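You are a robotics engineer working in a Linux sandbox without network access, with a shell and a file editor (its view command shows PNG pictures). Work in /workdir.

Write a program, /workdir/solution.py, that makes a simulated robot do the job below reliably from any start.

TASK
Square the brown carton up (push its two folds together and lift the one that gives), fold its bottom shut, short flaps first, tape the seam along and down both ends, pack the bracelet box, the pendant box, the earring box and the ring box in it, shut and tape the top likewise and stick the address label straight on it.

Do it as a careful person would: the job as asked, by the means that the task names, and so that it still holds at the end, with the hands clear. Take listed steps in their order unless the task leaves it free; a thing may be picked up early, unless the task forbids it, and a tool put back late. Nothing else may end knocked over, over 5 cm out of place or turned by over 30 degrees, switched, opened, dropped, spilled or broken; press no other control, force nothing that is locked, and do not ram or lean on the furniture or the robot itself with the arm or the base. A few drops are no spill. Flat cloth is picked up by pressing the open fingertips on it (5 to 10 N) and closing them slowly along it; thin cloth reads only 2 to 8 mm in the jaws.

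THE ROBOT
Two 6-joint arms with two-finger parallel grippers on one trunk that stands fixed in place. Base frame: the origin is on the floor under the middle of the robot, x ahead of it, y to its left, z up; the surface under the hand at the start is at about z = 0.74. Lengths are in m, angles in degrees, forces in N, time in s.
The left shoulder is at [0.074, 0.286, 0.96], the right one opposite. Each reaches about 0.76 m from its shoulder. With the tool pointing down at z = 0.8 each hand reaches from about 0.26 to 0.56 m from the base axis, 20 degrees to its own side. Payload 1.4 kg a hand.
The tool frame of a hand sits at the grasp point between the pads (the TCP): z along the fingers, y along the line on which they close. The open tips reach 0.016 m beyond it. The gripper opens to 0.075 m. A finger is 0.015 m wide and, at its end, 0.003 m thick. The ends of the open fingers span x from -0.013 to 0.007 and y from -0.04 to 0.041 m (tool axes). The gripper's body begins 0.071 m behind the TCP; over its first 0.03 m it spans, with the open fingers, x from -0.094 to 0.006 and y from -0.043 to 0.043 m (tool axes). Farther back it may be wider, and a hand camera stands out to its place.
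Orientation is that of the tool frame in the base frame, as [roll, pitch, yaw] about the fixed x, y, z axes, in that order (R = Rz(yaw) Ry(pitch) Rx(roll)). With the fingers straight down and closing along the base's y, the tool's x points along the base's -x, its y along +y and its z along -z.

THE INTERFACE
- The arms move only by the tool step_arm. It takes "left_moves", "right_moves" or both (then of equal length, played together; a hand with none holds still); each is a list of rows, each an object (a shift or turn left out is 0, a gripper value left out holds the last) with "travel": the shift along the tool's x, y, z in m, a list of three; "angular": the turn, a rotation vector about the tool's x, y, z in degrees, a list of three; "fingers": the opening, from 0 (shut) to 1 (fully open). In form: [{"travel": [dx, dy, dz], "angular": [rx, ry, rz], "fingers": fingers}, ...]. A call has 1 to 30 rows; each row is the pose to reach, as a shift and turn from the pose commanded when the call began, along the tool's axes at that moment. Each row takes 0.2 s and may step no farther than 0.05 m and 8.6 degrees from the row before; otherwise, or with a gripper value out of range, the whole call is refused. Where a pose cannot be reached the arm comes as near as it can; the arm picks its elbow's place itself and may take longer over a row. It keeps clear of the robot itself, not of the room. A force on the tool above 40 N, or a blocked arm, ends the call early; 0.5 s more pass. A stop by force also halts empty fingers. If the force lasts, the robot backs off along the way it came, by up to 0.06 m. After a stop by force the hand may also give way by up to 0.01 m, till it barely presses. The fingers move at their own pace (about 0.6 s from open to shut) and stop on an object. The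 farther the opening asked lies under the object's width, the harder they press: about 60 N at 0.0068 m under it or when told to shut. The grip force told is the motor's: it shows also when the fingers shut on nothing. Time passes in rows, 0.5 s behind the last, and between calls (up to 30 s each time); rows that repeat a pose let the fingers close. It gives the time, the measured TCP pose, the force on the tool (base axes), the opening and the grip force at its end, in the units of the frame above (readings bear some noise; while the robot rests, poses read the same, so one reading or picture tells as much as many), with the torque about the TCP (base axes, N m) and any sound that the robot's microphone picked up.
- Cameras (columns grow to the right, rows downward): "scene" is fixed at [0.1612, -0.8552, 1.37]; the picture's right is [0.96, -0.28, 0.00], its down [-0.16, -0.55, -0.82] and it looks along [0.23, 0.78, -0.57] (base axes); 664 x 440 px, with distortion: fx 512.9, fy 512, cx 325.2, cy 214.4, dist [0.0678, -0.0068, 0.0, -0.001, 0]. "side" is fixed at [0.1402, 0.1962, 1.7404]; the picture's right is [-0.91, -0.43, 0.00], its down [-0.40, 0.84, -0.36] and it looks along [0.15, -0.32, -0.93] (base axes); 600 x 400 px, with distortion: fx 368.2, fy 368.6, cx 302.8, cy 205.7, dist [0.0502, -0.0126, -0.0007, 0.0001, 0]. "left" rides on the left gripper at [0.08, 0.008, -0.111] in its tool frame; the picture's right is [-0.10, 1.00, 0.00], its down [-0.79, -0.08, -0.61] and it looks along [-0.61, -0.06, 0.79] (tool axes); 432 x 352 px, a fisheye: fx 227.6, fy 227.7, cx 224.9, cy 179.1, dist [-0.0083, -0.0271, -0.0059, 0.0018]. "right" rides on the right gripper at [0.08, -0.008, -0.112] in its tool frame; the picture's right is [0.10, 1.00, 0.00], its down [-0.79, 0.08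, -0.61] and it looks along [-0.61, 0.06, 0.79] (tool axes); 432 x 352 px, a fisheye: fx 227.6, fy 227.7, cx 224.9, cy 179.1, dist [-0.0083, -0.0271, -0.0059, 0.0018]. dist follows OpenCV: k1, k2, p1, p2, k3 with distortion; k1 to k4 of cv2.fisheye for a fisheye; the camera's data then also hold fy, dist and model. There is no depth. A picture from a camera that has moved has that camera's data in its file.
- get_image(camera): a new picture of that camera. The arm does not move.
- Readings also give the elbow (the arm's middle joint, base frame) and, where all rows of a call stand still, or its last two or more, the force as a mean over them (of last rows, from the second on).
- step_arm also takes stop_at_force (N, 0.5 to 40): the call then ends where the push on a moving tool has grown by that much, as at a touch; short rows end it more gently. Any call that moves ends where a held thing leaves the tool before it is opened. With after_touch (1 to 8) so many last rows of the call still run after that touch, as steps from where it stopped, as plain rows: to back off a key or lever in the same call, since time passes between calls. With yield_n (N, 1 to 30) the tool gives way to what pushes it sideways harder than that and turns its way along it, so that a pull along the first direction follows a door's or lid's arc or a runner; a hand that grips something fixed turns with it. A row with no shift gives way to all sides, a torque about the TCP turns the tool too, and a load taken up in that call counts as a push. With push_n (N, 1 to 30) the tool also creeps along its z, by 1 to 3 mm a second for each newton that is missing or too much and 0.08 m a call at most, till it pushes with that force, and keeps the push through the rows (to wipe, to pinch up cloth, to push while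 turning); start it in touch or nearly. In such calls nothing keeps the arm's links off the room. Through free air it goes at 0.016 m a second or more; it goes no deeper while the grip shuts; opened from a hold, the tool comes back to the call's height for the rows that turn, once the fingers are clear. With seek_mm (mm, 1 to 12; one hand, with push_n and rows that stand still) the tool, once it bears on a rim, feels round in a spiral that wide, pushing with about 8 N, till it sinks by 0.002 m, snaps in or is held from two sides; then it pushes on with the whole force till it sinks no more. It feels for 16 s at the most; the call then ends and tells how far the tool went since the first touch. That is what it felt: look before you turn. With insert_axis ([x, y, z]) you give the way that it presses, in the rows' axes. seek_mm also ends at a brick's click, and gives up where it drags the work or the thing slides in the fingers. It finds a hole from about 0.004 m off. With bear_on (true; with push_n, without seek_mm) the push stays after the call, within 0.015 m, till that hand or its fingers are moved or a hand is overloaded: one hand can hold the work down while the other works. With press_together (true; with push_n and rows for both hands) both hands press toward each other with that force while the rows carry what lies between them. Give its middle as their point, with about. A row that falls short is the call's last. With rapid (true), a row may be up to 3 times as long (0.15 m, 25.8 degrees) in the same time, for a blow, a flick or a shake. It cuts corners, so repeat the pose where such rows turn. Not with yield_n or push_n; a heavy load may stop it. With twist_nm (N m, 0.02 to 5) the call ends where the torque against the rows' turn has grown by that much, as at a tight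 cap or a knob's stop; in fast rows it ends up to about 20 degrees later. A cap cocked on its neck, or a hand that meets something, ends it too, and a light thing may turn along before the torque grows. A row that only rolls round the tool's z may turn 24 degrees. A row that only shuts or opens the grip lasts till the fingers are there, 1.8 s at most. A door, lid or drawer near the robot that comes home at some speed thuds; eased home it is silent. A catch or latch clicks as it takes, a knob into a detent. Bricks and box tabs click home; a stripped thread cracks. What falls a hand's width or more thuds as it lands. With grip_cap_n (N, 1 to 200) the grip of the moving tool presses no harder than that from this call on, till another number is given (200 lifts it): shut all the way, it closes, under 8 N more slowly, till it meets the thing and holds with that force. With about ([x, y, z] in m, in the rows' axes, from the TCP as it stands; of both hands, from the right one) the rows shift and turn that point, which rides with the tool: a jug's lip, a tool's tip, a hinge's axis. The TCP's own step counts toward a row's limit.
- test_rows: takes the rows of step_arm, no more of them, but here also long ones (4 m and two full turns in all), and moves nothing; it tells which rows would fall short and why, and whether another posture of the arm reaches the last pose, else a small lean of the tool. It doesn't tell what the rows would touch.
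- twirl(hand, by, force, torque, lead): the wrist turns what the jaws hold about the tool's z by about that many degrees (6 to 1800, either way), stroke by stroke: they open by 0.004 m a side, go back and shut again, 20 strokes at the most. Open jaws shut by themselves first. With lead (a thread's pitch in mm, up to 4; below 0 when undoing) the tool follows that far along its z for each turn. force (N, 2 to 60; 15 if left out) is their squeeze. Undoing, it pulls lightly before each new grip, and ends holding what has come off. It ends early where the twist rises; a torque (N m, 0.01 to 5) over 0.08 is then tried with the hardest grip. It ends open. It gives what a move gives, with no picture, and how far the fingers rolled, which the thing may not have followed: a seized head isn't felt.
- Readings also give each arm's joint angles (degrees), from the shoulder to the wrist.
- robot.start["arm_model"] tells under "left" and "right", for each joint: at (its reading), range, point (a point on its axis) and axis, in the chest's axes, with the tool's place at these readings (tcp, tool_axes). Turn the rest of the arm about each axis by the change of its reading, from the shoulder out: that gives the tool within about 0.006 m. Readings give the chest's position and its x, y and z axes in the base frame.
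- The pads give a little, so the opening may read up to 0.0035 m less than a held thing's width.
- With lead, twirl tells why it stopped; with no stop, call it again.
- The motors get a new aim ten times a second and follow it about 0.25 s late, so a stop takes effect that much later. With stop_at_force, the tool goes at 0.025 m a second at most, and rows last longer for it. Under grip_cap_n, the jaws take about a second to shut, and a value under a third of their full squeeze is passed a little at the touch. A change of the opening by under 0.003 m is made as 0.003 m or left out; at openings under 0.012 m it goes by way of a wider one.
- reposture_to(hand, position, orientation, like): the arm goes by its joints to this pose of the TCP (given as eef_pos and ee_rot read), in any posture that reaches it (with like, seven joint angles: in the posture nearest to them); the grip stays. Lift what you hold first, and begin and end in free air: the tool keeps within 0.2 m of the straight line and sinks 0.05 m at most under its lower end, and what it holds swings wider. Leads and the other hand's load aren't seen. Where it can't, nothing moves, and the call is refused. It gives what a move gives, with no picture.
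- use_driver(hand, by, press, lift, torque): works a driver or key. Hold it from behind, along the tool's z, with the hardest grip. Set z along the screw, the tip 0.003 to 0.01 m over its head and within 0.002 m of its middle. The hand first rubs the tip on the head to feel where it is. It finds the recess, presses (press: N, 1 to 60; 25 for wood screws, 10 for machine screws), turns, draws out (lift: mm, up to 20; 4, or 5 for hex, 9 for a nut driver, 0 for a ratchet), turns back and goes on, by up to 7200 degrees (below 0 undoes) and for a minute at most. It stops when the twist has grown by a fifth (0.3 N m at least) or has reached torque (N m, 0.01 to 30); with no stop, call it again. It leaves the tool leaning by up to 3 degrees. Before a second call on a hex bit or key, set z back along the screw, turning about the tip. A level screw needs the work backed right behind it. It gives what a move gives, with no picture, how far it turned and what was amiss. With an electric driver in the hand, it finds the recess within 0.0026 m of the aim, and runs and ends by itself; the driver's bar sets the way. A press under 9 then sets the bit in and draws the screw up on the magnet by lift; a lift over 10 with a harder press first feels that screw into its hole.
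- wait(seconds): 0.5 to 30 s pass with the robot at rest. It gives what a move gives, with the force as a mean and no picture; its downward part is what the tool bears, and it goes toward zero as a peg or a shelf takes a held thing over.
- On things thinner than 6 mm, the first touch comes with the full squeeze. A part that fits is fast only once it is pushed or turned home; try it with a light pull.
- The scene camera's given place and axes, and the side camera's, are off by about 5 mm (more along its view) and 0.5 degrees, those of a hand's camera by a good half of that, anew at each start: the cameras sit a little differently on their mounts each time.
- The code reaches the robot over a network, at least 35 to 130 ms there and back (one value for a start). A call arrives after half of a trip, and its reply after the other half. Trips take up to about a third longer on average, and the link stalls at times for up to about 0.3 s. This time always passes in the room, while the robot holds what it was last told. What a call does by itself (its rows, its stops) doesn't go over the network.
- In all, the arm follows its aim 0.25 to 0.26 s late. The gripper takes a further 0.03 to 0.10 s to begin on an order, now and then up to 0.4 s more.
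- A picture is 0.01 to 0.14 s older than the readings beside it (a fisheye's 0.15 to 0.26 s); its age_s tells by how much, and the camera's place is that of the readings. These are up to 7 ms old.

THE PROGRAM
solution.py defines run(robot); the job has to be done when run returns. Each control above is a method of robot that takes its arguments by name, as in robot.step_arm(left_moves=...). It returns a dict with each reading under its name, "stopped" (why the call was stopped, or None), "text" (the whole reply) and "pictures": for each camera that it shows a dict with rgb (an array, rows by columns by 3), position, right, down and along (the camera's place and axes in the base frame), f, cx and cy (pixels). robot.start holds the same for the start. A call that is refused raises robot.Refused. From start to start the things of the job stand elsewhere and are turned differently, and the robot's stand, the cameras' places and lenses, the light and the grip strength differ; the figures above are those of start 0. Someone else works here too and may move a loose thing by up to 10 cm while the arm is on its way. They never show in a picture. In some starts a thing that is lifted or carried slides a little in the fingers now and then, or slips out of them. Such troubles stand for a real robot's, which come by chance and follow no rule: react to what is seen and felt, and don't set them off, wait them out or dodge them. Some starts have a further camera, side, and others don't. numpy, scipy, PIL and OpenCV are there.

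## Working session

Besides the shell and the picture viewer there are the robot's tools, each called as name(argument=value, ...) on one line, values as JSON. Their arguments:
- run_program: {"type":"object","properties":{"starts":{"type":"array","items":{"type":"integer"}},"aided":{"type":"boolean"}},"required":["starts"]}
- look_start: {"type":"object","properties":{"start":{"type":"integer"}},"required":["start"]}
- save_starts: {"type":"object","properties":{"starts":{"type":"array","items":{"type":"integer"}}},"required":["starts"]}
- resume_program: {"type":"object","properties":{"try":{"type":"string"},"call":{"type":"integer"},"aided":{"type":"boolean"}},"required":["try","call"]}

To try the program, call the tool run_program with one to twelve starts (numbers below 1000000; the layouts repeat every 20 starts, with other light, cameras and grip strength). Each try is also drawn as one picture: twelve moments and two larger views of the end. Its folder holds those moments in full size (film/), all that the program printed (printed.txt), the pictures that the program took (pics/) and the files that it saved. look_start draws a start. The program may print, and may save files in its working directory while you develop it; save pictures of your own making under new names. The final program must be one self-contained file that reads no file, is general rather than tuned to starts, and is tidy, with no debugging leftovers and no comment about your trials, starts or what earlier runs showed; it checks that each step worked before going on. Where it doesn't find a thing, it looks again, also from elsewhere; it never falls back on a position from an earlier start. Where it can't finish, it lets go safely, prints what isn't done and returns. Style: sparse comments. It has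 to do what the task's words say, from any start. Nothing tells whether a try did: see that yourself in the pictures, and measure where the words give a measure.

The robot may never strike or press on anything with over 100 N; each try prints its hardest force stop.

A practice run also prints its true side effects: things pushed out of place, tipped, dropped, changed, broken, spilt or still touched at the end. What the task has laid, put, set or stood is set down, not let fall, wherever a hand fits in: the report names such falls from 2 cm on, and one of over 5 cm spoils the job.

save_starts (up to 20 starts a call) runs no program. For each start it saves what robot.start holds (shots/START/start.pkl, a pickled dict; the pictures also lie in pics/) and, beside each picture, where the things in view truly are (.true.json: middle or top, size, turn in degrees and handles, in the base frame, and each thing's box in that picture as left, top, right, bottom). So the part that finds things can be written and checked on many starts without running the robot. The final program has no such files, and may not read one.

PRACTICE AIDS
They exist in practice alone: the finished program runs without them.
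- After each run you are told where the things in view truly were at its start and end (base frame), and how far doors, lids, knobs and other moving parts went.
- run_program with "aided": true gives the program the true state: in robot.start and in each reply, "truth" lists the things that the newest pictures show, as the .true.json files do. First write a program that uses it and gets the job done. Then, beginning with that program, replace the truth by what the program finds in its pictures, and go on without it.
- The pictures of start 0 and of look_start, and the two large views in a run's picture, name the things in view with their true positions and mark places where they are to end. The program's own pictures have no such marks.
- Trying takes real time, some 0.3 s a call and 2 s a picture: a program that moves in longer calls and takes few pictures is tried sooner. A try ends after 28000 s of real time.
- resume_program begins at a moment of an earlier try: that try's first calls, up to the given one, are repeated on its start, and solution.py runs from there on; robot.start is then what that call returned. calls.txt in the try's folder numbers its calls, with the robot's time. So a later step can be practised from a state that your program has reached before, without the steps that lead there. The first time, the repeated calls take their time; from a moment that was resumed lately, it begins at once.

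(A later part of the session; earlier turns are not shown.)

```bash
cd /workdir; cat src/base.py src/arms.py
```

```text
from contextlib import suppress
from copy import copy
from functools import lru_cache

import cv2
import numpy as np
from scipy import ndimage
from scipy.optimize import least_squares
from scipy.sparse.csgraph import dijkstra
from scipy.spatial.transform import Rotation as Rot

TABLE = 0.74
X, Y, Z = np.eye(3)
HANDS = ('left', 'right')
STIFFNESS = np.array([95.0, 95.0, 95.0, 29.0, 14.0, 13.0])
PLAY = np.array([0.15, 0.1, 0.0, 0.2, 0.3, 0.35])
DRAG = np.array([[0.5, 0.97, 0.87, 0.93, 0.9, 0.85], [0.45, 1.25, 1.17, 1.0, 0.87, 0.75]])


class Failed(Exception):
    pass


def require(condition, trouble):
    if not condition:
        raise Failed(trouble)


def vec(*a):
    return np.array(a, float)


def unit(v):
    return np.asarray(v, float) / np.linalg.norm(v)


def turn(axis, deg):
    return cv2.Rodrigues(unit(axis) * np.radians(deg))[0]


def rotvec(R):
    return Rot.from_matrix(R).as_rotvec(degrees=True)


def wrap(a, period=360.0):
    return (a + period / 2) % period - period / 2


def frame(R=np.eye(3), p=(0, 0, 0)):
    T = np.eye(4)
    T[:3, :3], T[:3, 3] = R, p
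    return T


def inv(T):
    return frame(T[:3, :3].T, -T[:3, :3].T @ T[:3, 3])


def at(T, pts):
    return np.asarray(pts, float) @ T[:3, :3].T + T[:3, 3]


def shifted(T, d):
    return frame(T[:3, :3], T[:3, 3] + d)


def tool(p, z, x):
    """Tool pose with the fingers along z and the camera side towards x."""
    z = unit(z)
    x = unit(np.asarray(x, float) - z * np.dot(x, z))
    return frame(np.column_stack([x, np.cross(z, x), z]), p)


def blend(A, B, s):
    w = Rot.from_matrix(A[:3, :3].T @ B[:3, :3]).as_rotvec()
    return frame(A[:3, :3] @ Rot.from_rotvec(w * s).as_matrix(), A[:3, 3] + s * (B[:3, 3] - A[:3, 3]))


def apart(A, B):
    return np.linalg.norm(A[:3, 3] - B[:3, 3]), np.linalg.norm(rotvec(A[:3, :3].T @ B[:3, :3]))


def close(A, B, metres, degrees):
    return (apart(A, B) < vec(metres, degrees)).all()


def on_table(x, y, yaw):
    return frame(turn(Z, yaw), (x, y, TABLE))


def yaw_of(T):
    return np.degrees(np.arctan2(T[1, 0], T[0, 0]))


def fingertip(S, p, z, x):
    """As tool, in the axes of S, for the ends of the fingers."""
    T = S @ tool(p, z, x)
    return shifted(T, -0.016 * T[:3, 2])


def carried(T, pts):
    return pts @ np.swapaxes(T[..., :3, :3], -1, -2) + T[..., None, :3, 3]


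def block(x, y, z):
    return np.array([(a, b, c) for a in x for b in y for c in z], float)


def cuboid(size):
    return block(*np.outer(size, (-0.5, 0.5)))


def skin(pieces, step=0.02):
    """Points along the edges of convex pieces with eight corners."""
    pts = []
    for piece in pieces:
        for i, p in enumerate(piece):
            for j in (i ^ 1, i ^ 2, i ^ 4):
                if i < j:
                    pts += list(np.linspace(p, piece[j], 2 + int(np.linalg.norm(piece[j] - p) / step)))
    pts = np.array(pts)
    return pts[np.unique(np.round(pts / (0.5 * step)), axis=0, return_index=True)[1]]


def solid(T, *size):
    return inv(T), vec(*size) / 2


def around(T, pts):
    """The block in the axes of T that holds some points given in them."""
    return solid(T @ frame(p=(pts.min(0) + pts.max(0)) / 2), *np.ptp(pts, axis=0))


def gap_to(pts, solids, most=0.06):
    """Signed distance, up to most, from points (any leading shape) to the nearest of some blocks."""
    flat = pts.reshape(-1, 3)
    gap, columns = np.full(len(flat), most), np.ascontiguousarray(flat.T)
    for T, half in solids:
        middle, reach = inv(T)[:3, 3], half @ np.abs(T[:3, :3]) + most
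        near = np.flatnonzero(np.abs(columns[2] - middle[2]) < reach[2])
        for i in (1, 0):
            near = near[np.abs(columns[i, near] - middle[i]) < reach[i]]
        d = np.abs(T[:3, :3] @ columns[:, near] + T[:3, 3:]) - half[:, None]
        gap[near] = np.minimum(gap[near], np.sqrt((np.maximum(d, 0) ** 2).sum(0)) + np.minimum(d.max(0), 0))
    return gap.reshape(pts.shape[:-1])


class Kinematics:
    JOINTS = [0, 1, 3, 4, 5, 6]

    def __init__(self, model, chest):
        pick = lambda key: np.array(model[key], float)[self.JOINTS]
        self.q0, self.limits = pick('at'), pick('range')
        self.points = pick('point') + chest
        self.axes = np.array([unit(a) for a in pick('axis')])
        axes = Rot.from_matrix(np.array(model['tool_axes']).T).as_matrix()
        self.tcp = frame(axes, np.array(model['tcp']) + chest)
        self.cross = [np.cross(np.eye(3), a) for a in self.axes]
        level = vec(0, 0, 90, 0, 90, 0)
        p, T = self.joint_places(level), self.forward(level)
        self.shoulder, self.upper, self.fore, self.neck = p[1] - p[0], p[2, 2] - p[1, 2], p[3] - p[2], p[4, 0] - p[3, 0]
        self.hand, self.base = (T[:3, 3] - p[3] - self.neck * X) @ T[:3, :3], np.zeros(3)

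    def move(self, shift):
        self.points, self.tcp, self.base = self.points + shift, shifted(self.tcp, shift), self.base + shift

    def chain(self, q):
        T, links = np.eye(4), []
        for K, p, a in zip(self.cross, self.points, np.radians(q - self.q0)):
            R = np.eye(3) + np.sin(a) * K + (1 - np.cos(a)) * K @ K
            T = T @ frame(R, p - R @ p)
            links.append(T)
        return links

    def forward(self, q):
        return self.chain(q)[-1] @ self.tcp

    def joint_places(self, q):
        return np.array([at(L, p) for L, p in zip(self.chain(q), self.points)])

    def jacobian(self, q):
        links = self.chain(q)
        T = links[-1] @ self.tcp
        axes = np.array([L[:3, :3] @ a for L, a in zip(links, self.axes)])
        points = np.array([at(L, p) for L, p in zip(links, self.points)])
        return T, np.vstack([np.cross(axes, T[:3, 3] - points).T, axes.T])

    def posed(self, q):
        """Tool poses, and the places of shoulder, elbow, wrist bend and wrist, for joint angles of any leading shape."""
        q, side = np.radians(q)[..., None], self.axes[0, 2]
        bearing, lean, yaw, roll = side * q[..., 0, :], q[..., 1, :], side * (np.pi / 2 - q[..., 4, :]), side * q[..., 5, :]
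        fore = lean + q[..., 2, :] - np.pi / 2
        pitch = fore + q[..., 3, :]
        out = X * np.cos(bearing) + Y * np.sin(bearing)
        along = lambda t: out * np.cos(t) - Z * np.sin(t)
        over = lambda t: along(t - np.pi / 2)
        shoulder = self.points[0] + out * self.shoulder[0] + Z * self.shoulder[2]
        elbow = shoulder + self.upper * over(lean)
        bend = elbow + self.fore[0] * along(fore) + self.fore[2] * over(fore)
        wrist = bend + self.neck * along(pitch)
        z = along(pitch) * np.cos(yaw) + np.cross(Z, out) * np.sin(yaw)
        x = -over(pitch) * np.cos(roll) - np.cross(z, over(pitch)) * np.sin(roll)
        T = np.zeros(z.shape[:-1] + (4, 4))
        T[..., :3, :], T[..., 3, 3] = np.stack([x, np.cross(z, x), z, wrist + self.hand[0] * x + self.hand[2] * z], -1), 1
        links = [shoulder, elbow, bend - self.fore[0] * along(fore), bend, wrist, wrist + 0.05 * over(pitch)]
        return T, np.stack(links, -2)

    def solve(self, T, offset=0.0):
        """Joint angles for poses (any leading shape), and how many degrees are left to the nearest joint limit."""
        x, z = T[..., :3, 0], T[..., :3, 2]
        wrist = T[..., :3, 3] - self.hand[0] * x - self.hand[2] * z - self.points[0]
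        bearing = np.arctan2(wrist[..., 1], wrist[..., 0])
        c, s = np.cos(bearing), np.sin(bearing)
        out, across = c * z[..., 0] + s * z[..., 1], c * z[..., 1] - s * z[..., 0]
        pitch, yaw = np.arctan2(-z[..., 2], out), np.arcsin(np.clip(across, -1, 1))
        up = np.stack([c * np.sin(pitch), s * np.sin(pitch), np.cos(pitch)], -1)
        roll = np.arctan2((T[..., :3, 1] * up).sum(-1), -(x * up).sum(-1))
        r = np.hypot(wrist[..., 0], wrist[..., 1]) - self.neck * np.cos(pitch) - self.shoulder[0]
        h = wrist[..., 2] + self.neck * np.sin(pitch) - self.shoulder[2]
        a, b = self.upper, np.hypot(self.fore[0], self.fore[2])
        stretch = (r * r + h * h - a * a - b * b) / (2 * a * b)
        bend = np.arccos(np.clip(stretch, -1, 1))
        lean = np.arctan2(r, h) - np.arctan2(b * np.sin(bend), a + b * np.cos(bend))
        elbow = bend + np.arctan2(self.fore[2], self.fore[0])
        side = self.axes[0, 2]
        q = np.degrees(np.stack([side * bearing, lean, elbow, pitch - lean - elbow + np.pi / 2,
                                 np.pi / 2 - side * yaw, side * roll], -1))
        room = np.minimum(q - offset - self.limits[:, 0], self.limits[:, 1] - q + offset).min(-1)
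        return q, np.minimum(room, (0.96 - stretch) * 100)


class View:
    """One picture with its camera model; T is the camera's pose (right, down, along)."""

    def __init__(self, pic):
        self.rgb = np.ascontiguousarray(pic['rgb'])
        R = np.column_stack([pic['right'], pic['down'], pic['along']])
        self.T = frame(Rot.from_matrix(R).as_matrix(), pic['position'])
        self.f = vec(pic['f'], pic.get('fy', pic['f']))
        self.c = vec(pic['cx'], pic['cy'])
        self.dist = np.array(pic.get('dist', np.zeros(5)), float)
        self.fisheye = pic.get('model') == 'fisheye'
        self.tints, self.doubt = {}, 1.5

    def project(self, pts, T=None):
        p = at(inv(self.T if T is None else T), pts)
        k = self.dist
        if self.fisheye:
            r = np.maximum(np.hypot(p[..., 0], p[..., 1]), 1e-9)
            t = np.minimum(np.arctan2(r, p[..., 2]), 1.35)
            s = t * t
            xy = p[..., :2] * (t * (1 + s * (k[0] + s * (k[1] + s * (k[2] + s * k[3])))) / r)[..., None]
        else:
            x, y = (p[..., i] / np.maximum(p[..., 2], 1e-3) for i in (0, 1))
            s = np.minimum(x * x + y * y, 2.0)
            g = 1 + s * (k[0] + s * (k[1] + s * k[4]))
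            xy = np.stack([x * g + 2 * k[2] * x * y + k[3] * (s + 2 * x * x),
                           y * g + 2 * k[3] * x * y + k[2] * (s + 2 * y * y)], -1)
        return xy * self.f + self.c
class Arms:
    """Moves the hands by true poses, making up for the joints' offsets, friction and softness."""

    def __init__(self, robot):
        self.robot, self.reply = robot, robot.start
        start = robot.start
        self.kin = {h: Kinematics(start['arm_model'][h], vec(*start['chest position'])) for h in HANDS}
        self.offset = {h: np.zeros(6) for h in HANDS}
        self.mount = {h: inv(self.read(h)) @ View(start['pictures'][h]).T for h in HANDS}
        self.fixed = {c: View(p).T for c, p in start['pictures'].items() if c not in HANDS}
        self.given = {**self.mount, **self.fixed}
        self.drag = {h: DRAG.copy() for h in HANDS}
        self.heading = {h: np.zeros(6) for h in HANDS}
        self.load = dict.fromkeys(HANDS, (0.0, Z))
        self.sent, self.aim, self.push, self.trim, self.heard = {}, {}, {}, {}, []
        for hand in HANDS:
            self.rest(hand)

    def rest(self, hand):
        self.sent[hand] = self.read(hand)
        self.aim[hand] = self.joints(hand)
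        self.push[hand] = np.zeros(6)
        self.trim[hand] = np.zeros(6)

    def read(self, hand):
        R = Rot.from_euler('xyz', self.reply[hand + '_ee_rot'], degrees=True).as_matrix()
        return frame(R, self.reply[hand + '_eef_pos'] + self.kin[hand].base)

    def motors(self, hand):
        return np.array(self.reply[hand + '_joint angles'])[Kinematics.JOINTS]

    def joints(self, hand):
        return self.motors(hand) + self.offset[hand] - PLAY * self.heading[hand]

    def pose(self, hand):
        return self.kin[hand].forward(self.joints(hand))

    def told(self, hand):
        return self.kin[hand].forward(self.aim[hand])

    def width(self, hand):
        return self.reply[hand + '_grip_width']

    def holds(self, hand, thickness):
        return max(0.001, thickness - 0.006) < self.width(hand) < thickness + 0.005

    def look(self, camera):
        view = View(self.robot.get_image(camera=camera)['pictures'][camera])
        view.name, view.readings = camera, {h: (self.joints(h) - self.offset[h], self.width(h)) for h in HANDS}
        return self.placed(view)

    def placed(self, view):
        """The view with its camera and the arms where the present calibration puts them."""
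        view.hands = {h: (q + self.offset[h], opening) for h, (q, opening) in view.readings.items()}
        name = view.name
        view.T = self.kin[name].forward(view.hands[name][0]) @ self.mount[name] if name in HANDS else self.fixed[name]
        return view

    def adjust(self, hand, offset, base, mount):
        shift = base - self.kin[hand].base
        self.kin[hand].move(shift)
        self.sent[hand], self.aim[hand] = shifted(self.sent[hand], shift), self.aim[hand] + offset - self.offset[hand]
        self.offset[hand], self.mount[hand] = offset, mount

    def resync(self, hand):
        """Makes the commanded pose known again after a stop; the hand has to be in free air."""
        T = self.read(hand)
        self.reply = self.robot.reposture_to(hand=hand, position=self.reply[hand + '_eef_pos'],
                                             orientation=self.reply[hand + '_ee_rot'], like=self.reply[hand + '_joint angles'])
        self.rest(hand)
        self.sent[hand] = T

    def wait(self, seconds=0.5):
        self.reply = self.robot.wait(seconds=seconds)

    def solve(self, hand, goal):
        return self.kin[hand].solve(goal, self.offset[hand])

    def commands(self, hand, path, push):
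        """For each point of a joint path: the point, the joints' headings and the pose to ask of the motors."""
        kin, heading, reached, out = self.kin[hand], self.heading[hand], self.joints(hand), []
        for i, q in enumerate(path):
            moving = np.abs(q - reached) > 0.15
            heading, reached = np.where(moving, np.sign(q - reached), heading), np.where(moving, q, reached)
            self.trim[hand] = self.trim[hand] * np.exp(-np.abs(q - (path[i - 1] if i else self.aim[hand])).max() / 25)
            wrench = self.push[hand] + (push - self.push[hand]) * (i + 1) / len(path)
            T, J = kin.jacobian(q)
            weight, centre = self.load[hand]
            wrench = wrench + weight * np.r_[Z, np.cross(T[:3, :3] @ centre, Z)]
            motor = q - self.offset[hand] + self.trim[hand] + np.degrees(J.T @ wrench / STIFFNESS)
            motor += heading * (PLAY + np.where(heading > 0, *self.drag[hand]))
            out.append((q, heading, kin.forward(np.clip(motor, kin.limits[:, 0] + 0.5, kin.limits[:, 1] - 0.5))))
        self.push[hand] = push
        return out

    def play(self, paths, fingers=None, push=None, **options):
        """Runs lists of joint angles, one a row, while the force or wrench that a hand exerts changes to push."""
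        n = max(len(p) for p in paths.values())
        push = {h: np.r_[push[h], 0, 0, 0][:6] if push and h in push else self.push[h] for h in paths}
        plan = {h: self.commands(h, p + p[-1:] * (n - len(p)), push[h]) for h, p in paths.items()}
        rows, last = [], dict(self.sent)
        for i in range(n):
            parts = 1 + int(max(max(apart(last[h], plan[h][i][2]) / vec(0.048, 8.2)) for h in paths))
            rows += [{h: (*plan[h][i][:2], blend(last[h], plan[h][i][2], (k + 1) / parts)) for h in paths}
                     for k in range(parts)]
            last = {h: plan[h][i][2] for h in paths}
        while rows:
            count = len(rows) if len(rows) <= 30 else min(30, len(rows) - 6)
            count = next((i for i in range(1, count) for h in paths if apart(self.sent[h], rows[i][h][2])[1] > 160), count)
            now, rows = rows[:count], rows[count:]
            moves = {}
            for hand in paths:
                steps = [inv(self.sent[hand]) @ row[hand][2] for row in now]
                moves[hand + '_moves'] = [{'travel': D[:3, 3].tolist(), 'angular': rotvec(D[:3, :3]).tolist()}
                                          for D in steps]
                if fingers and hand in fingers:
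                    moves[hand + '_moves'][0]['fingers'] = float(np.clip(fingers[hand] / 0.075, 0, 1))
            self.reply = self.robot.step_arm(**moves, **options)
            self.heard += [line for line in self.reply['text'].splitlines() if line.startswith('heard')]
            for hand in paths:
                self.aim[hand], self.heading[hand], self.sent[hand] = now[-1][hand]
            stop = self.reply['stopped'] or next((k for k in self.reply if 'out of reach' in k), None)
            if stop:
                for hand in paths:
                    self.rest(hand)
                raise Failed(stop)

    def learn(self, hand, rate=0.25):
        """Refines the joints' friction from where a move through free air has ended."""
        error = np.clip((self.aim[hand] - self.joints(hand)) * self.heading[hand], -0.6, 0.6)
        self.drag[hand] += rate * error * np.array([self.heading[hand] > 0, self.heading[hand] < 0])

    def correct(self, *hands):
        """Carries what the last move through free air fell short by into the following moves."""
        for hand in hands:
            self.trim[hand] = self.trim[hand] + 0.8 * np.clip(self.aim[hand] - self.joints(hand), -2, 2)

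    def settle(self, *hands, within=0.003):
        """Brings hands in free air nearer to where they were told to be."""
        for _ in range(3):
            off = [h for h in hands if apart(self.pose(h), self.told(h))[0] > within]
            if off:
                self.correct(*off)
                self.play({h: [self.aim[h]] * 2 for h in off})

    def go(self, speed=0.2, spin=35.0, fingers=None, hold=0, **options):
        """Moves one or both hands through waypoints, side by side, at speed (m/s) and spin (deg/s)."""
        ways = {h: options.pop(h) for h in HANDS if h in options}
        ways = {h: [self.told(h)] + (list(w) if isinstance(w, list) else [w]) for h, w in ways.items()}
        legs = max(len(w) for w in ways.values()) - 1
        ways = {h: w + w[-1:] * (legs + 1 - len(w)) for h, w in ways.items()}
        cost = [max(max(apart(w[i], w[i + 1]) / vec(speed, spin)) for w in ways.values()) / 0.2 + 1e-6
                for i in range(legs)]
        ends = np.r_[0, np.cumsum(cost)]
        marks = np.interp(np.linspace(0, ends[-1], int(np.ceil(ends[-1])) + 1)[1:], ends, np.arange(legs + 1))
        index = np.minimum(marks.astype(int), legs - 1)
        paths = {}
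        for hand, w in ways.items():
            path, slack = self.solve(hand, np.array([blend(w[i], w[i + 1], s - i) for i, s in zip(index, marks)]))
            require(slack.min() > -3, f'the {hand} arm cannot reach that far')
            paths[hand] = list(path) + [path[-1]] * hold
        if fingers is not None and not isinstance(fingers, dict):
            fingers = dict.fromkeys(ways, fingers)
        self.play(paths, fingers, **options)

    def swing(self, rate=40.0, fingers=None, hold=0, **goals):
        """Moves straight in joint space to joint angles, or through a list of them."""
        paths = {}
        for hand, way in goals.items():
            path = [self.aim[hand]]
            for q in way if isinstance(way, list) else [way]:
                n = 1 + int(np.abs((q - path[-1]) * vec(1.3, 1.3, 1, 1, 1, 0.8)).max() / rate / 0.2)
                path += list(np.linspace(path[-1], q, n + 1)[1:])
            paths[hand] = path[1:] + path[-1:] * hold
        if fingers is not None and not isinstance(fingers, dict):
            fingers = dict.fromkeys(goals, fingers)
        self.play(paths, fingers)

    def grip(self, hand, opening, most=200):
        self.play({hand: [self.aim[hand]] * (1 if most == 200 else 5)}, {hand: opening}, grip_cap_n=most)

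    def press(self, **forces):
        """Changes the downward force (N) of hands that stay where they are."""
        self.play({h: [self.aim[h]] * 3 for h in forces}, push={h: -f * Z for h, f in forces.items()})
```

```bash
cd /workdir; cat src/vision.py src/things.py src/seeing.py
```

```text
def bilinear(image, px):
    m = px.astype(np.float32)
    return cv2.remap(image, m[..., 0], m[..., 1], cv2.INTER_LINEAR, borderMode=cv2.BORDER_CONSTANT, borderValue=np.nan)


def nudge(T, d):
    """T shifted by d[:3] (m) and turned by d[3:] (degrees) about its own origin."""
    return frame(Rot.from_rotvec(d[3:], degrees=True).as_matrix() @ T[:3, :3], T[:3, 3] + d[:3])


def hand_shape(opening):
    """Convex pieces of a hand in its tool frame."""
    pieces = [block((-0.094, 0.007), (-0.045, 0.045), (-0.1, -0.071)),
              block((-0.075, -0.014), (-0.03, 0.03), (-0.21, -0.1)),
              block((0.068, 0.103), (-0.02, 0.02), (-0.142, -0.105)),
              block((-0.015, 0.07), (-0.012, 0.012), (-0.145, -0.125))]
    for side in (-1, 1):
        y = lambda thick: side * (opening / 2 + vec(0, thick))
        pieces.append(np.vstack([block((-0.006, 0.007), y(0.003), (0.016,)), block((-0.056, 0.007), y(0.028), (-0.05,))]))
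        pieces.append(block((-0.094, 0.007), side * (opening / 2 + vec(-0.015, 0.028)), (-0.072, -0.05)))
    return pieces


def silhouette(view, pieces, grow=0):
    mask = np.zeros(view.rgb.shape[:2], np.uint8)
    for piece in pieces:
        s = np.linspace(0, 1, 5)[:, None, None, None]
        pts = (s * piece[:, None] + (1 - s) * piece[None]).reshape(-1, 3)
        local = at(inv(view.T), pts)
        pts = pts[local[:, 2] > 0.25 * np.linalg.norm(local, axis=1)]
        if len(pts) > 2:
            cv2.fillConvexPoly(mask, cv2.convexHull(np.round(view.project(pts)).astype(np.int32)), 1)
    return cv2.dilate(mask, np.ones((2 * grow + 1,) * 2, np.uint8)) > 0


def robot_mask(arms, view):
    """Pixels that the robot hides, or that lie outside a fisheye's circle."""
    pieces = []
    for hand, (q, opening) in view.hands.items():
        kin = arms.kin[hand]
        if hand == view.name:
            shape = hand_shape(opening)
            pieces += [at(view.T @ inv(arms.mount[hand]), p) for p in shape[:2] + shape[4:]]
            continue
        pieces += [at(kin.forward(q), p) for p in hand_shape(opening)]
        joints = kin.joint_places(q)
        cube = block(*[(-0.042, 0.042)] * 3)
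        pieces += [np.vstack([a + cube, b + cube]) for a, b in zip(joints, joints[1:])]
    mask = silhouette(view, pieces, 4)
    if view.fisheye:
        v, u = np.indices(mask.shape)
        mask |= np.hypot((u - view.c[0]) / view.f[0], (v - view.c[1]) / view.f[1]) > 0.97
    return mask


def brownness(arms, view):
    rgb = cv2.GaussianBlur(view.rgb.astype(np.float32), (0, 0), 0.6)
    image = rgb[..., 0] - rgb[..., 2]
    image[robot_mask(arms, view)] = np.nan
    return image


def samples(segments, step=0.006):
    pts, dirs = [], []
    for p, q in np.asarray(segments, float):
        n = max(1, int(np.linalg.norm(q - p) / step))
        pts.append(p + np.outer((np.arange(n) + 0.5) / n, q - p))
        dirs.append(np.tile(unit(q - p), (n, 1)))
    return np.vstack(pts), np.vstack(dirs)


def find_edges(image, px, normals, reach):
    """Where the image falls most steeply along each normal, and by how much."""
    s = np.arange(-reach - 1, reach + 1.01, 0.5)
    profile = bilinear(image, px[:, None] + normals[:, None] * s[None, :, None])
    fall = np.nan_to_num(profile[:, :-4] - profile[:, 4:])
    k, i = np.clip((fall * (1 - 0.3 * (s[2:-2] / reach) ** 2)).argmax(1), 1, fall.shape[1] - 2), np.arange(len(px))
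    a, b, c = fall[i, k - 1], fall[i, k], fall[i, k + 1]
    shift = s[k + 2] + 0.25 * np.clip((a - c) / np.minimum(a - 2 * b + c, -1e-6), -2, 2)
    return px + normals * shift[:, None], b * (a != 0) * (c != 0)


def locate_camera(view, image, pts, dirs, reaches=(30, 20, 12, 7, 4, 3)):
    """Corrects a camera's pose from a known anticlockwise outline; returns it, its information and the share found."""
    d, scale = np.zeros(6), vec(0.02, 0.02, 0.02, 5, 5, 5)
    for reach in reaches:
        px = view.project(pts, nudge(view.T, d))
        t = view.project(pts + 0.001 * dirs, nudge(view.T, d)) - px
        normals = np.column_stack([-t[:, 1], t[:, 0]]) / np.linalg.norm(t, axis=1, keepdims=True)
        found, strength = find_edges(image, px, normals, reach)
        ok = strength > max(3, 0.3 * np.percentile(strength, 80))
        miss = lambda d: np.r_[((view.project(pts[ok], nudge(view.T, d)) - found[ok]) * normals[ok]).sum(1), 0.5 * d / scale]
        fit = least_squares(miss, d, loss='soft_l1' if reach > 7 else 'cauchy', f_scale=max(reach / 8, 0.5),
                            x_scale=scale, max_nfev=15)
        d = fit.x
    return nudge(view.T, d), fit.jac.T @ fit.jac, np.sum(np.abs(fit.fun[:-6]) < 1) / len(pts)


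def flat_outline():
    corners = [(-0.0975, -0.119), (0.2385, -0.119), (0.2385, -0.05), (0.2415, -0.046), (0.2415, 0.046), (0.2385, 0.05),
               (0.2385, 0.119), (-0.0975, 0.119), (-0.0975, 0.05), (-0.1005, 0.044), (-0.1005, -0.044), (-0.0975, -0.05)]
    segments = [((*p, 0), (*q, 0)) for p, q in zip(corners, corners[1:] + corners[:1]) if np.hypot(*np.subtract(p, q)) > 0.02]
    pts, dirs = samples(segments)
    pts[:, 2] = np.interp(pts[:, 0], (-0.1, 0.04), (0.0065, 0.0115))
    return pts, dirs


def twist(A, B):
    return np.r_[A[:3, 3] - B[:3, 3], rotvec(A[:3, :3] @ B[:3, :3].T)]


def calibrate(arms, sightings, flat):
    """Joint offsets, camera places and the flat carton's pose that best explain the cameras' poses relative to it."""
    names = list(HANDS) + list(arms.fixed)
    spread = np.r_[0.05, 0.05, 10, [0.7, 0.7, 0.7, 3, 3, 3] * 2, [0.002] * 3 + [0.3] * 3, [0.002] * 3 + [0.3] * 3,
                   ([0.005] * 3 + [0.5] * 3) * len(arms.fixed), [0.003] * 6]
    weights = []
    for name, q, _, information in sightings:
        noise = np.linalg.inv(information) * 2 + np.diag(vec(0.001, 0.001, 0.001, 0.1, 0.1, 0.1) ** 2)
        if name in HANDS:
            T, J = arms.kin[name].jacobian(q)
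            J[:3] += np.cross(J[3:].T, T[:3, :3] @ arms.mount[name][:3, 3]).T
            J[:3] *= np.pi / 180
            noise += J @ np.diag(vec(0.1, 0.15, 0.15, 0.3, 0.3, 0.5) ** 2) @ J.T
        weights.append(np.linalg.cholesky(np.linalg.inv(noise)).T)

    def unpack(x):
        x = x * spread
        cameras = {n: nudge(arms.given[n], x[15 + 6 * i:21 + 6 * i]) for i, n in enumerate(names)}
        # The fingertips lie nearer to their readings than the wrist's offsets alone would put them.
        bases = dict(left=x[-6:-3] + (0.0041 * x[6], -0.0022 * x[7], 0), right=x[-3:] + (0.0041 * x[12], 0.0022 * x[13], 0))
        return on_table(*(x[:3] + (*flat[:2, 3], yaw_of(flat)))), dict(left=x[3:9], right=x[9:15]), bases, cameras

    def miss(x):
        carton, offset, bases, cameras = unpack(x)
        errors = []
        for (name, q, seen, _), W in zip(sightings, weights):
            T = cameras[name]
            if name in HANDS:
                T = shifted(arms.kin[name].forward(q + offset[name]), bases[name] - arms.kin[name].base) @ T
            errors.append(W @ twist(T, carton @ seen))
        return np.r_[np.concatenate(errors), x]

    rough = least_squares(miss, np.zeros(len(spread)), loss='soft_l1', f_scale=2.0, max_nfev=6)
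    fit = least_squares(miss, rough.x, loss='cauchy', f_scale=3.0, max_nfev=20)
    flat, offset, bases, cameras = unpack(fit.x)
    for hand in HANDS:
        arms.adjust(hand, offset[hand], bases[hand], cameras[hand])
    arms.fixed = {c: cameras[c] for c in arms.fixed}
    return flat
LONG, WIDE, FLAP, BOARD = 0.2, 0.14, 0.0715, 0.0035
HALF = vec(0.1035, 0.1195, 0.0735)
HIGH, LOW, FLOOR, FEEDER = 0.1675, 0.098, 0.0075, 0.075
BOXES = {'bracelet box': (0.12, 0.042, 0.026), 'pendant box': (0.08, 0.056, 0.03),
         'earring box': (0.066, 0.052, 0.028), 'ring box': (0.05, 0.05, 0.038)}
TINTS = {'carton': lambda u, v, l: np.minimum(2 * u + 0.1, -v) / 0.25,
         'tape gun': lambda u, v, l: (u + 0.4 * np.minimum(v, 0) - 0.3) / 0.4,
         'bracelet box': lambda u, v, l: (-u - 0.7 * np.abs(v)) / 0.2,
         'pendant box': lambda u, v, l: (v - np.maximum(u, 0) - 0.04) / 0.13,
         'earring box': lambda u, v, l: (l - 0.05) / 0.3 * (np.hypot(u, v) < 0.25),
         'ring box': lambda u, v, l: (u + 1.5 * np.minimum(v, 0)) / 0.35,
         'label': lambda u, v, l: (l + 0.1) / 0.4 * (np.hypot(u, v) < 0.25),
         'table': lambda u, v, l: np.minimum(2 - np.hypot(u, v) / 0.09, 5 - np.abs(l + 0.2) / 0.1)}


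def plates(skew=90.0, mouth=(0, 0, 0, 0), foot=(0, 0, 0, 0)):
    """Pose and size of each wall and its two flaps, seen from the wall that lies on the table; the mouth is towards -y."""
    parts, corner = [], vec(-LONG / 2, 0, BOARD)
    for k in range(4):
        length, half = ((LONG, 0.048), (WIDE, 0.044))[k % 2]
        R = turn(Y, -(skew * (k % 2) + 180 * (k // 2)))
        wall = frame(R, corner + R @ vec(length / 2, 0, -BOARD / 2))
        corner = corner + R[:, 0] * length
        parts.append((wall, vec(length, 2 * half, BOARD)))
        for side, folds in ((-1, mouth), (1, foot)):
            crease = frame(turn(X, side * folds[k]), (0, side * half, 0))
            parts.append((wall @ crease @ frame(p=(0, side * FLAP / 2, 0)), vec(length - 0.005, FLAP, BOARD)))
    return parts


class Thing:
    """Something made of blocks (pose, size), whose shape may depend on settings that are known to within spread."""
    spread, turns = (), range(-60, 61, 15)

    def __init__(self, name, T, settings=()):
        self.name, self.T, self.settings = name, T, vec(*settings)

    def moved(self, T, settings=None):
        thing = copy(self)
        thing.T, thing.settings = T, self.settings if settings is None else vec(*settings)
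        return thing

    def corners(self):
        return np.vstack([at(P, cuboid(size)) for P, size in self.shape(*self.settings)])

    def extent(self):
        """Corners of the blocks that the arms have to keep off."""
        corners = np.vstack([self.corners(), (0, 0, 0)])
        return [block(*zip(corners.min(0), corners.max(0)))]

    def bulk(self):
        return [around(self.T, piece) for piece in self.extent()]


class Lying(Thing):
    """The carton, flat or opened, on one of its long walls."""
    spread = (10,)

    def __init__(self, T, skew, taped=False):
        super().__init__('carton', T, [skew])
        self.taped = taped

    def shape(self, skew):
        return plates(skew, foot=[90 * self.taped] * 4)


class Standing(Thing):
    """The carton, mouth up, on its open lower flaps (HIGH) or on its taped bottom (LOW)."""
    spread = (3, 4, 4, 4, 4)

    def __init__(self, T, height, folds=(0, 0, 0, 0)):
        super().__init__('carton', T, [90, *folds])
        self.height = height

    def shape(self, skew, *folds):
        middle = vec(0, 0, BOARD) + turn(Y, -skew) @ X * WIDE / 2
        upright = frame(turn(X, -90), (0, 0, self.height - 0.048)) @ frame(p=-middle)
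        return [(upright @ P, size) for P, size in plates(skew, folds, [90 * (self.height == LOW)] * 4)]

    @property
    def mouth(self):
        return self.T @ frame(p=self.height * Z)

    @property
    def folds(self):
        return self.settings[1:]

    def folded(self, angles):
        return self.moved(self.T, [self.settings[0]] + [angles.get(k, a) for k, a in enumerate(self.folds)])


class Box(Thing):
    turns = range(-90, 90, 15)

    def __init__(self, name, T, size):
        super().__init__(name, T)
        self.size = vec(*size)

    def shape(self):
        shown = 0.002 if self.name == 'earring box' else self.size[2]  # its sides look like the table
        return [(frame(p=(0, 0, self.size[2] - shown / 2)), vec(*self.size[:2], shown))]


class Gun(Thing):
    turns = range(-180, 180, 15)

    def shape(self):
        """Its red parts: the roll's hub and the handle."""
        hub = [(frame(turn(Z, a), (0.033, 0.0075, 0.054)), vec(0.0725, 0.0194, 0.002)) for a in range(0, 180, 30)]
        return hub + [(frame(p=(-0.093, -0.018, 0.029)), vec(0.12, 0.022, 0.03))]

    def extent(self):
        return [block((-0.153, -0.02), (-0.03, -0.006), (0.012, 0.046)), block((-0.018, 0.084), (-0.045, 0.06), (0, 0.058)),
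                block((0.084, 0.154), (-0.063, -0.015), (0, 0.058))]


class Label(Thing):
    """Its x runs from the end that hangs over the feeder to the end that sticks on it."""

    def __init__(self, T, height):
        super().__init__('label', T)
        self.height = height

    def shape(self):
        return [(frame(p=(0, 0, self.height - 0.0005)), vec(0.1, 0.06, 0.001))]


class Feeder(Thing):
    def shape(self):
        return [(frame(p=(0.033, 0, FEEDER / 2)), vec(0.118, 0.12, FEEDER))]
GRID = np.stack(np.meshgrid(np.arange(0.1, 0.76, 0.01), np.arange(-0.76, 0.42, 0.01), TABLE, indexing='ij'), -1)[:, :, 0]


def pixels(image, px):
    """Nearest pixels; those outside the picture count as hidden."""
    u, v = (np.clip(np.round(px[..., i]), 0, image.shape[1 - i] - 1).astype(int) for i in (0, 1))
    return image[v, u]


def colours(view, hidden, table):
    """Redness, blueness and lightness of each pixel against the table's, and the table's colour in this picture."""
    r, g, b = np.log(cv2.GaussianBlur(view.rgb.astype(np.float32), (0, 0), 0.7) + 8).transpose(2, 0, 1)
    image = np.dstack([r - g, b - g, g])
    image[hidden] = image[[0, -1]] = image[:, [0, -1]] = np.nan
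    seen = pixels(image, view.project(GRID[18:50, 24:102].reshape(-1, 3)))
    for _ in range(4):
        alike = seen[np.hypot(*(seen - table)[:, :2].T) < 0.09]
        if len(alike) > 60:
            table = np.median(alike, axis=0)
    return image - table.astype(np.float32), table


def tint(view, name):
    """How much (0 to 1) each pixel has the colour of the named thing; NaN where the robot is in the way."""
    if name not in view.tints:
        view.tints[name] = np.clip(TINTS[name](*view.colours.transpose(2, 0, 1)), 0, 1).astype(np.float32)
    return view.tints[name]


def tint_at(views, name, pts):
    """The mean tint, over views and the last axis of some points; hidden ones count for little."""
    values = np.concatenate([pixels(tint(view, name), view.project(pts)) for view in views], -1)
    return np.nansum(values, -1) / (np.isfinite(values).sum(-1) + 0.2 * pts.shape[-2])


def hits(eye, pts, solids):
    """Whether the rays from eye through some points meet any of some blocks."""
    met = np.zeros(pts.shape[:-1], bool)
    for T, half in solids:
        origin, ray = at(T, eye), (pts - eye) @ T[:3, :3].T + 1e-12
        a, b = (-half - origin) / ray, (half - origin) / ray
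        met |= np.minimum(a, b).max(-1).clip(0) < np.maximum(a, b).min(-1)
    return met


class Outline:
    """Points along the edges of a thing's blocks."""

    def __init__(self, thing, inset=0.0):
        parts, rows = thing.shape(*thing.settings), []
        step = np.clip(np.ptp(thing.corners(), axis=0).max() / 25, 0.004, 0.01)
        for i, (_, size) in enumerate(parts):
            for axis in np.flatnonzero(size > step):
                ticks, n = [(-0.5, 0.5)] * 3, int(size[axis] / step)
                ticks[axis] = (np.arange(n) + 0.5) / n - 0.5
                rows += [(i, axis, *p) for p in block(*ticks) * np.maximum(size - 2 * inset, 0)]
        rows = np.array(rows)
        self.owner, self.axis, self.local = rows[:, 0].astype(int), rows[:, 1].astype(int), rows[:, 2:]

    def placed(self, thing):
        """The points, their edges' directions and the blocks, for the thing as it lies."""
        parts = [(thing.T @ P, size) for P, size in thing.shape(*thing.settings)]
        poses = np.array([P for P, _ in parts])
        pts = carried(poses[self.owner], self.local[:, None])[:, 0]
        return pts, poses[self.owner, :3, self.axis], [solid(P, *size) for P, size in parts]


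def inside_points(thing):
    pts = Outline(thing, 0.007).placed(thing.moved(np.eye(4)))[0]
    pts = pts[np.unique(np.round(pts / (0.012, 0.012, 0.06)), axis=0, return_index=True)[1]]
    return pts[np.random.default_rng(0).permutation(len(pts))[:40]]


def contour(view, pts, dirs, solids, others):
    """Which edge points lie on the silhouette, clear of other things, and their outward normals in the picture."""
    eye = view.T[:3, 3]
    aside = np.cross(pts - eye, dirs)
    aside /= np.linalg.norm(aside, axis=1, keepdims=True) + 1e-12
    inside = hits(eye, pts + aside * vec(-0.006, -0.0008, 0.0008, 0.006)[:, None, None], solids).astype(int)
    outward = vec(1, 1, -1, -1) @ inside / 2
    keep = np.flatnonzero(np.abs(outward) == 1)
    keep = keep[~hits(eye, pts[keep], [(T, half + 0.004) for T, half in others])]
    px = view.project(pts[keep])
    along = view.project(pts[keep] + 0.001 * dirs[keep]) - px
    normals = along[:, ::-1] * (-1, 1) / (np.linalg.norm(along, axis=1, keepdims=True) + 1e-12)
    out = view.project(pts[keep] + 0.001 * (outward[:, None] * aside)[keep]) - px
    return keep, normals * np.sign((normals * out).sum(1, keepdims=True))


def fit(thing, views, others, pivot=None):
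    """The thing shifted and turned in the xy plane of pivot, and set, so that its silhouettes match the pictures.

    It is given the share of its edges that were found, how much of its colour shows, and a doubt (m) about its place."""
    pivot = thing.T if pivot is None else pivot
    outline, spread = Outline(thing), vec(0.03, 0.03, 20, *thing.spread)
    n = len(spread)

    def varied(x):
        d = x[:n] * spread
        return thing.moved(pivot @ frame(turn(Z, d[2]), (d[0], d[1], 0)) @ inv(pivot) @ thing.T, thing.settings + d[3:])

    x = np.zeros(n + 2 * len(views))
    for reach in (0.022, 0.014, 0.008, 0.005, 0.004):
        pts, dirs, solids = outline.placed(varied(x))
        nudged = np.array([outline.placed(varied(x + 0.02 * e))[0] for e in np.eye(n, len(x))])
        rows = [np.zeros((0, len(x) + 3))]
        for j, view in enumerate(views):
            keep, normals = contour(view, pts, dirs, solids, others)
            image, px = tint(view, thing.name), view.project(pts[keep])
            shown = np.isfinite([pixels(image, px + s * normals) for s in (-4, 0, 4)]).all(0)
            if shown.sum() < 6:
                continue
            keep, normals, px = keep[shown], normals[shown], px[shown]
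            scale = view.f[0] / np.median(np.linalg.norm(pts[keep] - view.T[:3, 3], axis=1))
            slack, own = view.doubt * np.hypot(0.001 * scale, 0.003 * view.f[0]), slice(n + 2 * j, n + 2 * j + 2)
            J = np.zeros((len(keep), len(x)))
            J[:, :n], J[:, own] = ((view.project(nudged[:, keep]) - px) * normals).sum(-1).T / 0.02, slack * normals
            px = px + slack * x[own]
            found, strength = find_edges(image, px, normals, max(3, round(reach * scale)))
            noise = max(0.8, 0.001 * scale)
            weight = (strength > 0.18) * min(1, 30 / len(keep))
            rows.append(np.column_stack([J / noise, ((found - px) * normals).sum(1) / noise, weight, strength > 0.18]))
        rows = np.vstack(rows)
        J, (miss, weight, strong), step = rows[:, :-3], rows[:, -3:].T, np.zeros(len(x))
        for width in np.geomspace(500 * reach, max(1.2, 120 * reach), 5):
            weighted = J.T * weight / (1 + ((miss - J @ step) / width) ** 2)
            information = weighted @ J + np.eye(len(x))
            step = np.linalg.solve(information, weighted @ miss - x)
        x = x + step
    found = varied(x)
    found.share = strong @ (np.abs(miss - J @ step) < 2) / (len(miss) + 6) - 0.01 * np.mean(x ** 2)
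    found.colour = tint_at(views, thing.name, at(found.T, inside_points(found)))
    lever = np.ptp(thing.corners(), axis=0).max() / 2
    found.doubt = np.sqrt(np.diag(np.linalg.inv(information))[:3] @ (spread[:3] * (1, 1, np.radians(lever))) ** 2)
    return found


def hunt(thing, views, spots, count=3):
    """The likeliest few poses of a thing, of those at some spots, by its colour there and round it."""
    inner = inside_points(thing)
    low, high = thing.corners().min(0) - 0.014, thing.corners().max(0) + 0.014
    outer = block(*np.linspace(low[:2], high[:2], 5).T, (low[2] + 0.014,))
    outer = outer[((outer[:, :2] == low[:2]) | (outer[:, :2] == high[:2])).any(1)]
    core = tint_at(views, thing.name, spots[:, None] + block((-0.013, 0.013), (-0.013, 0.013), (inner[:, 2].mean(),)))
    spots = spots[core >= 0.6 * core.max()]
    spots = spots[::1 + len(spots) // 500]
    poses = np.array([[frame(turn(Z, yaw_of(thing.T) + a)) for a in thing.turns]] * len(spots))
    poses[..., :3, 3] = spots[:, None]
    poses = poses.reshape(-1, 4, 4)
    scores = tint_at(views, thing.name, carried(poses, inner)) - 0.8 * tint_at(views, thing.name, carried(poses, outer))
    likely = []
    for _ in range(count):
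        T = poses[scores.argmax()]
        likely.append(thing.moved(T))
        near = np.linalg.norm(poses[:, :3, 3] - T[:3, 3], axis=1) < 0.035
        scores[near & (np.abs(poses[:, :3, 0] @ T[:3, 0]) > 0.85)] = -1
    return likely
```

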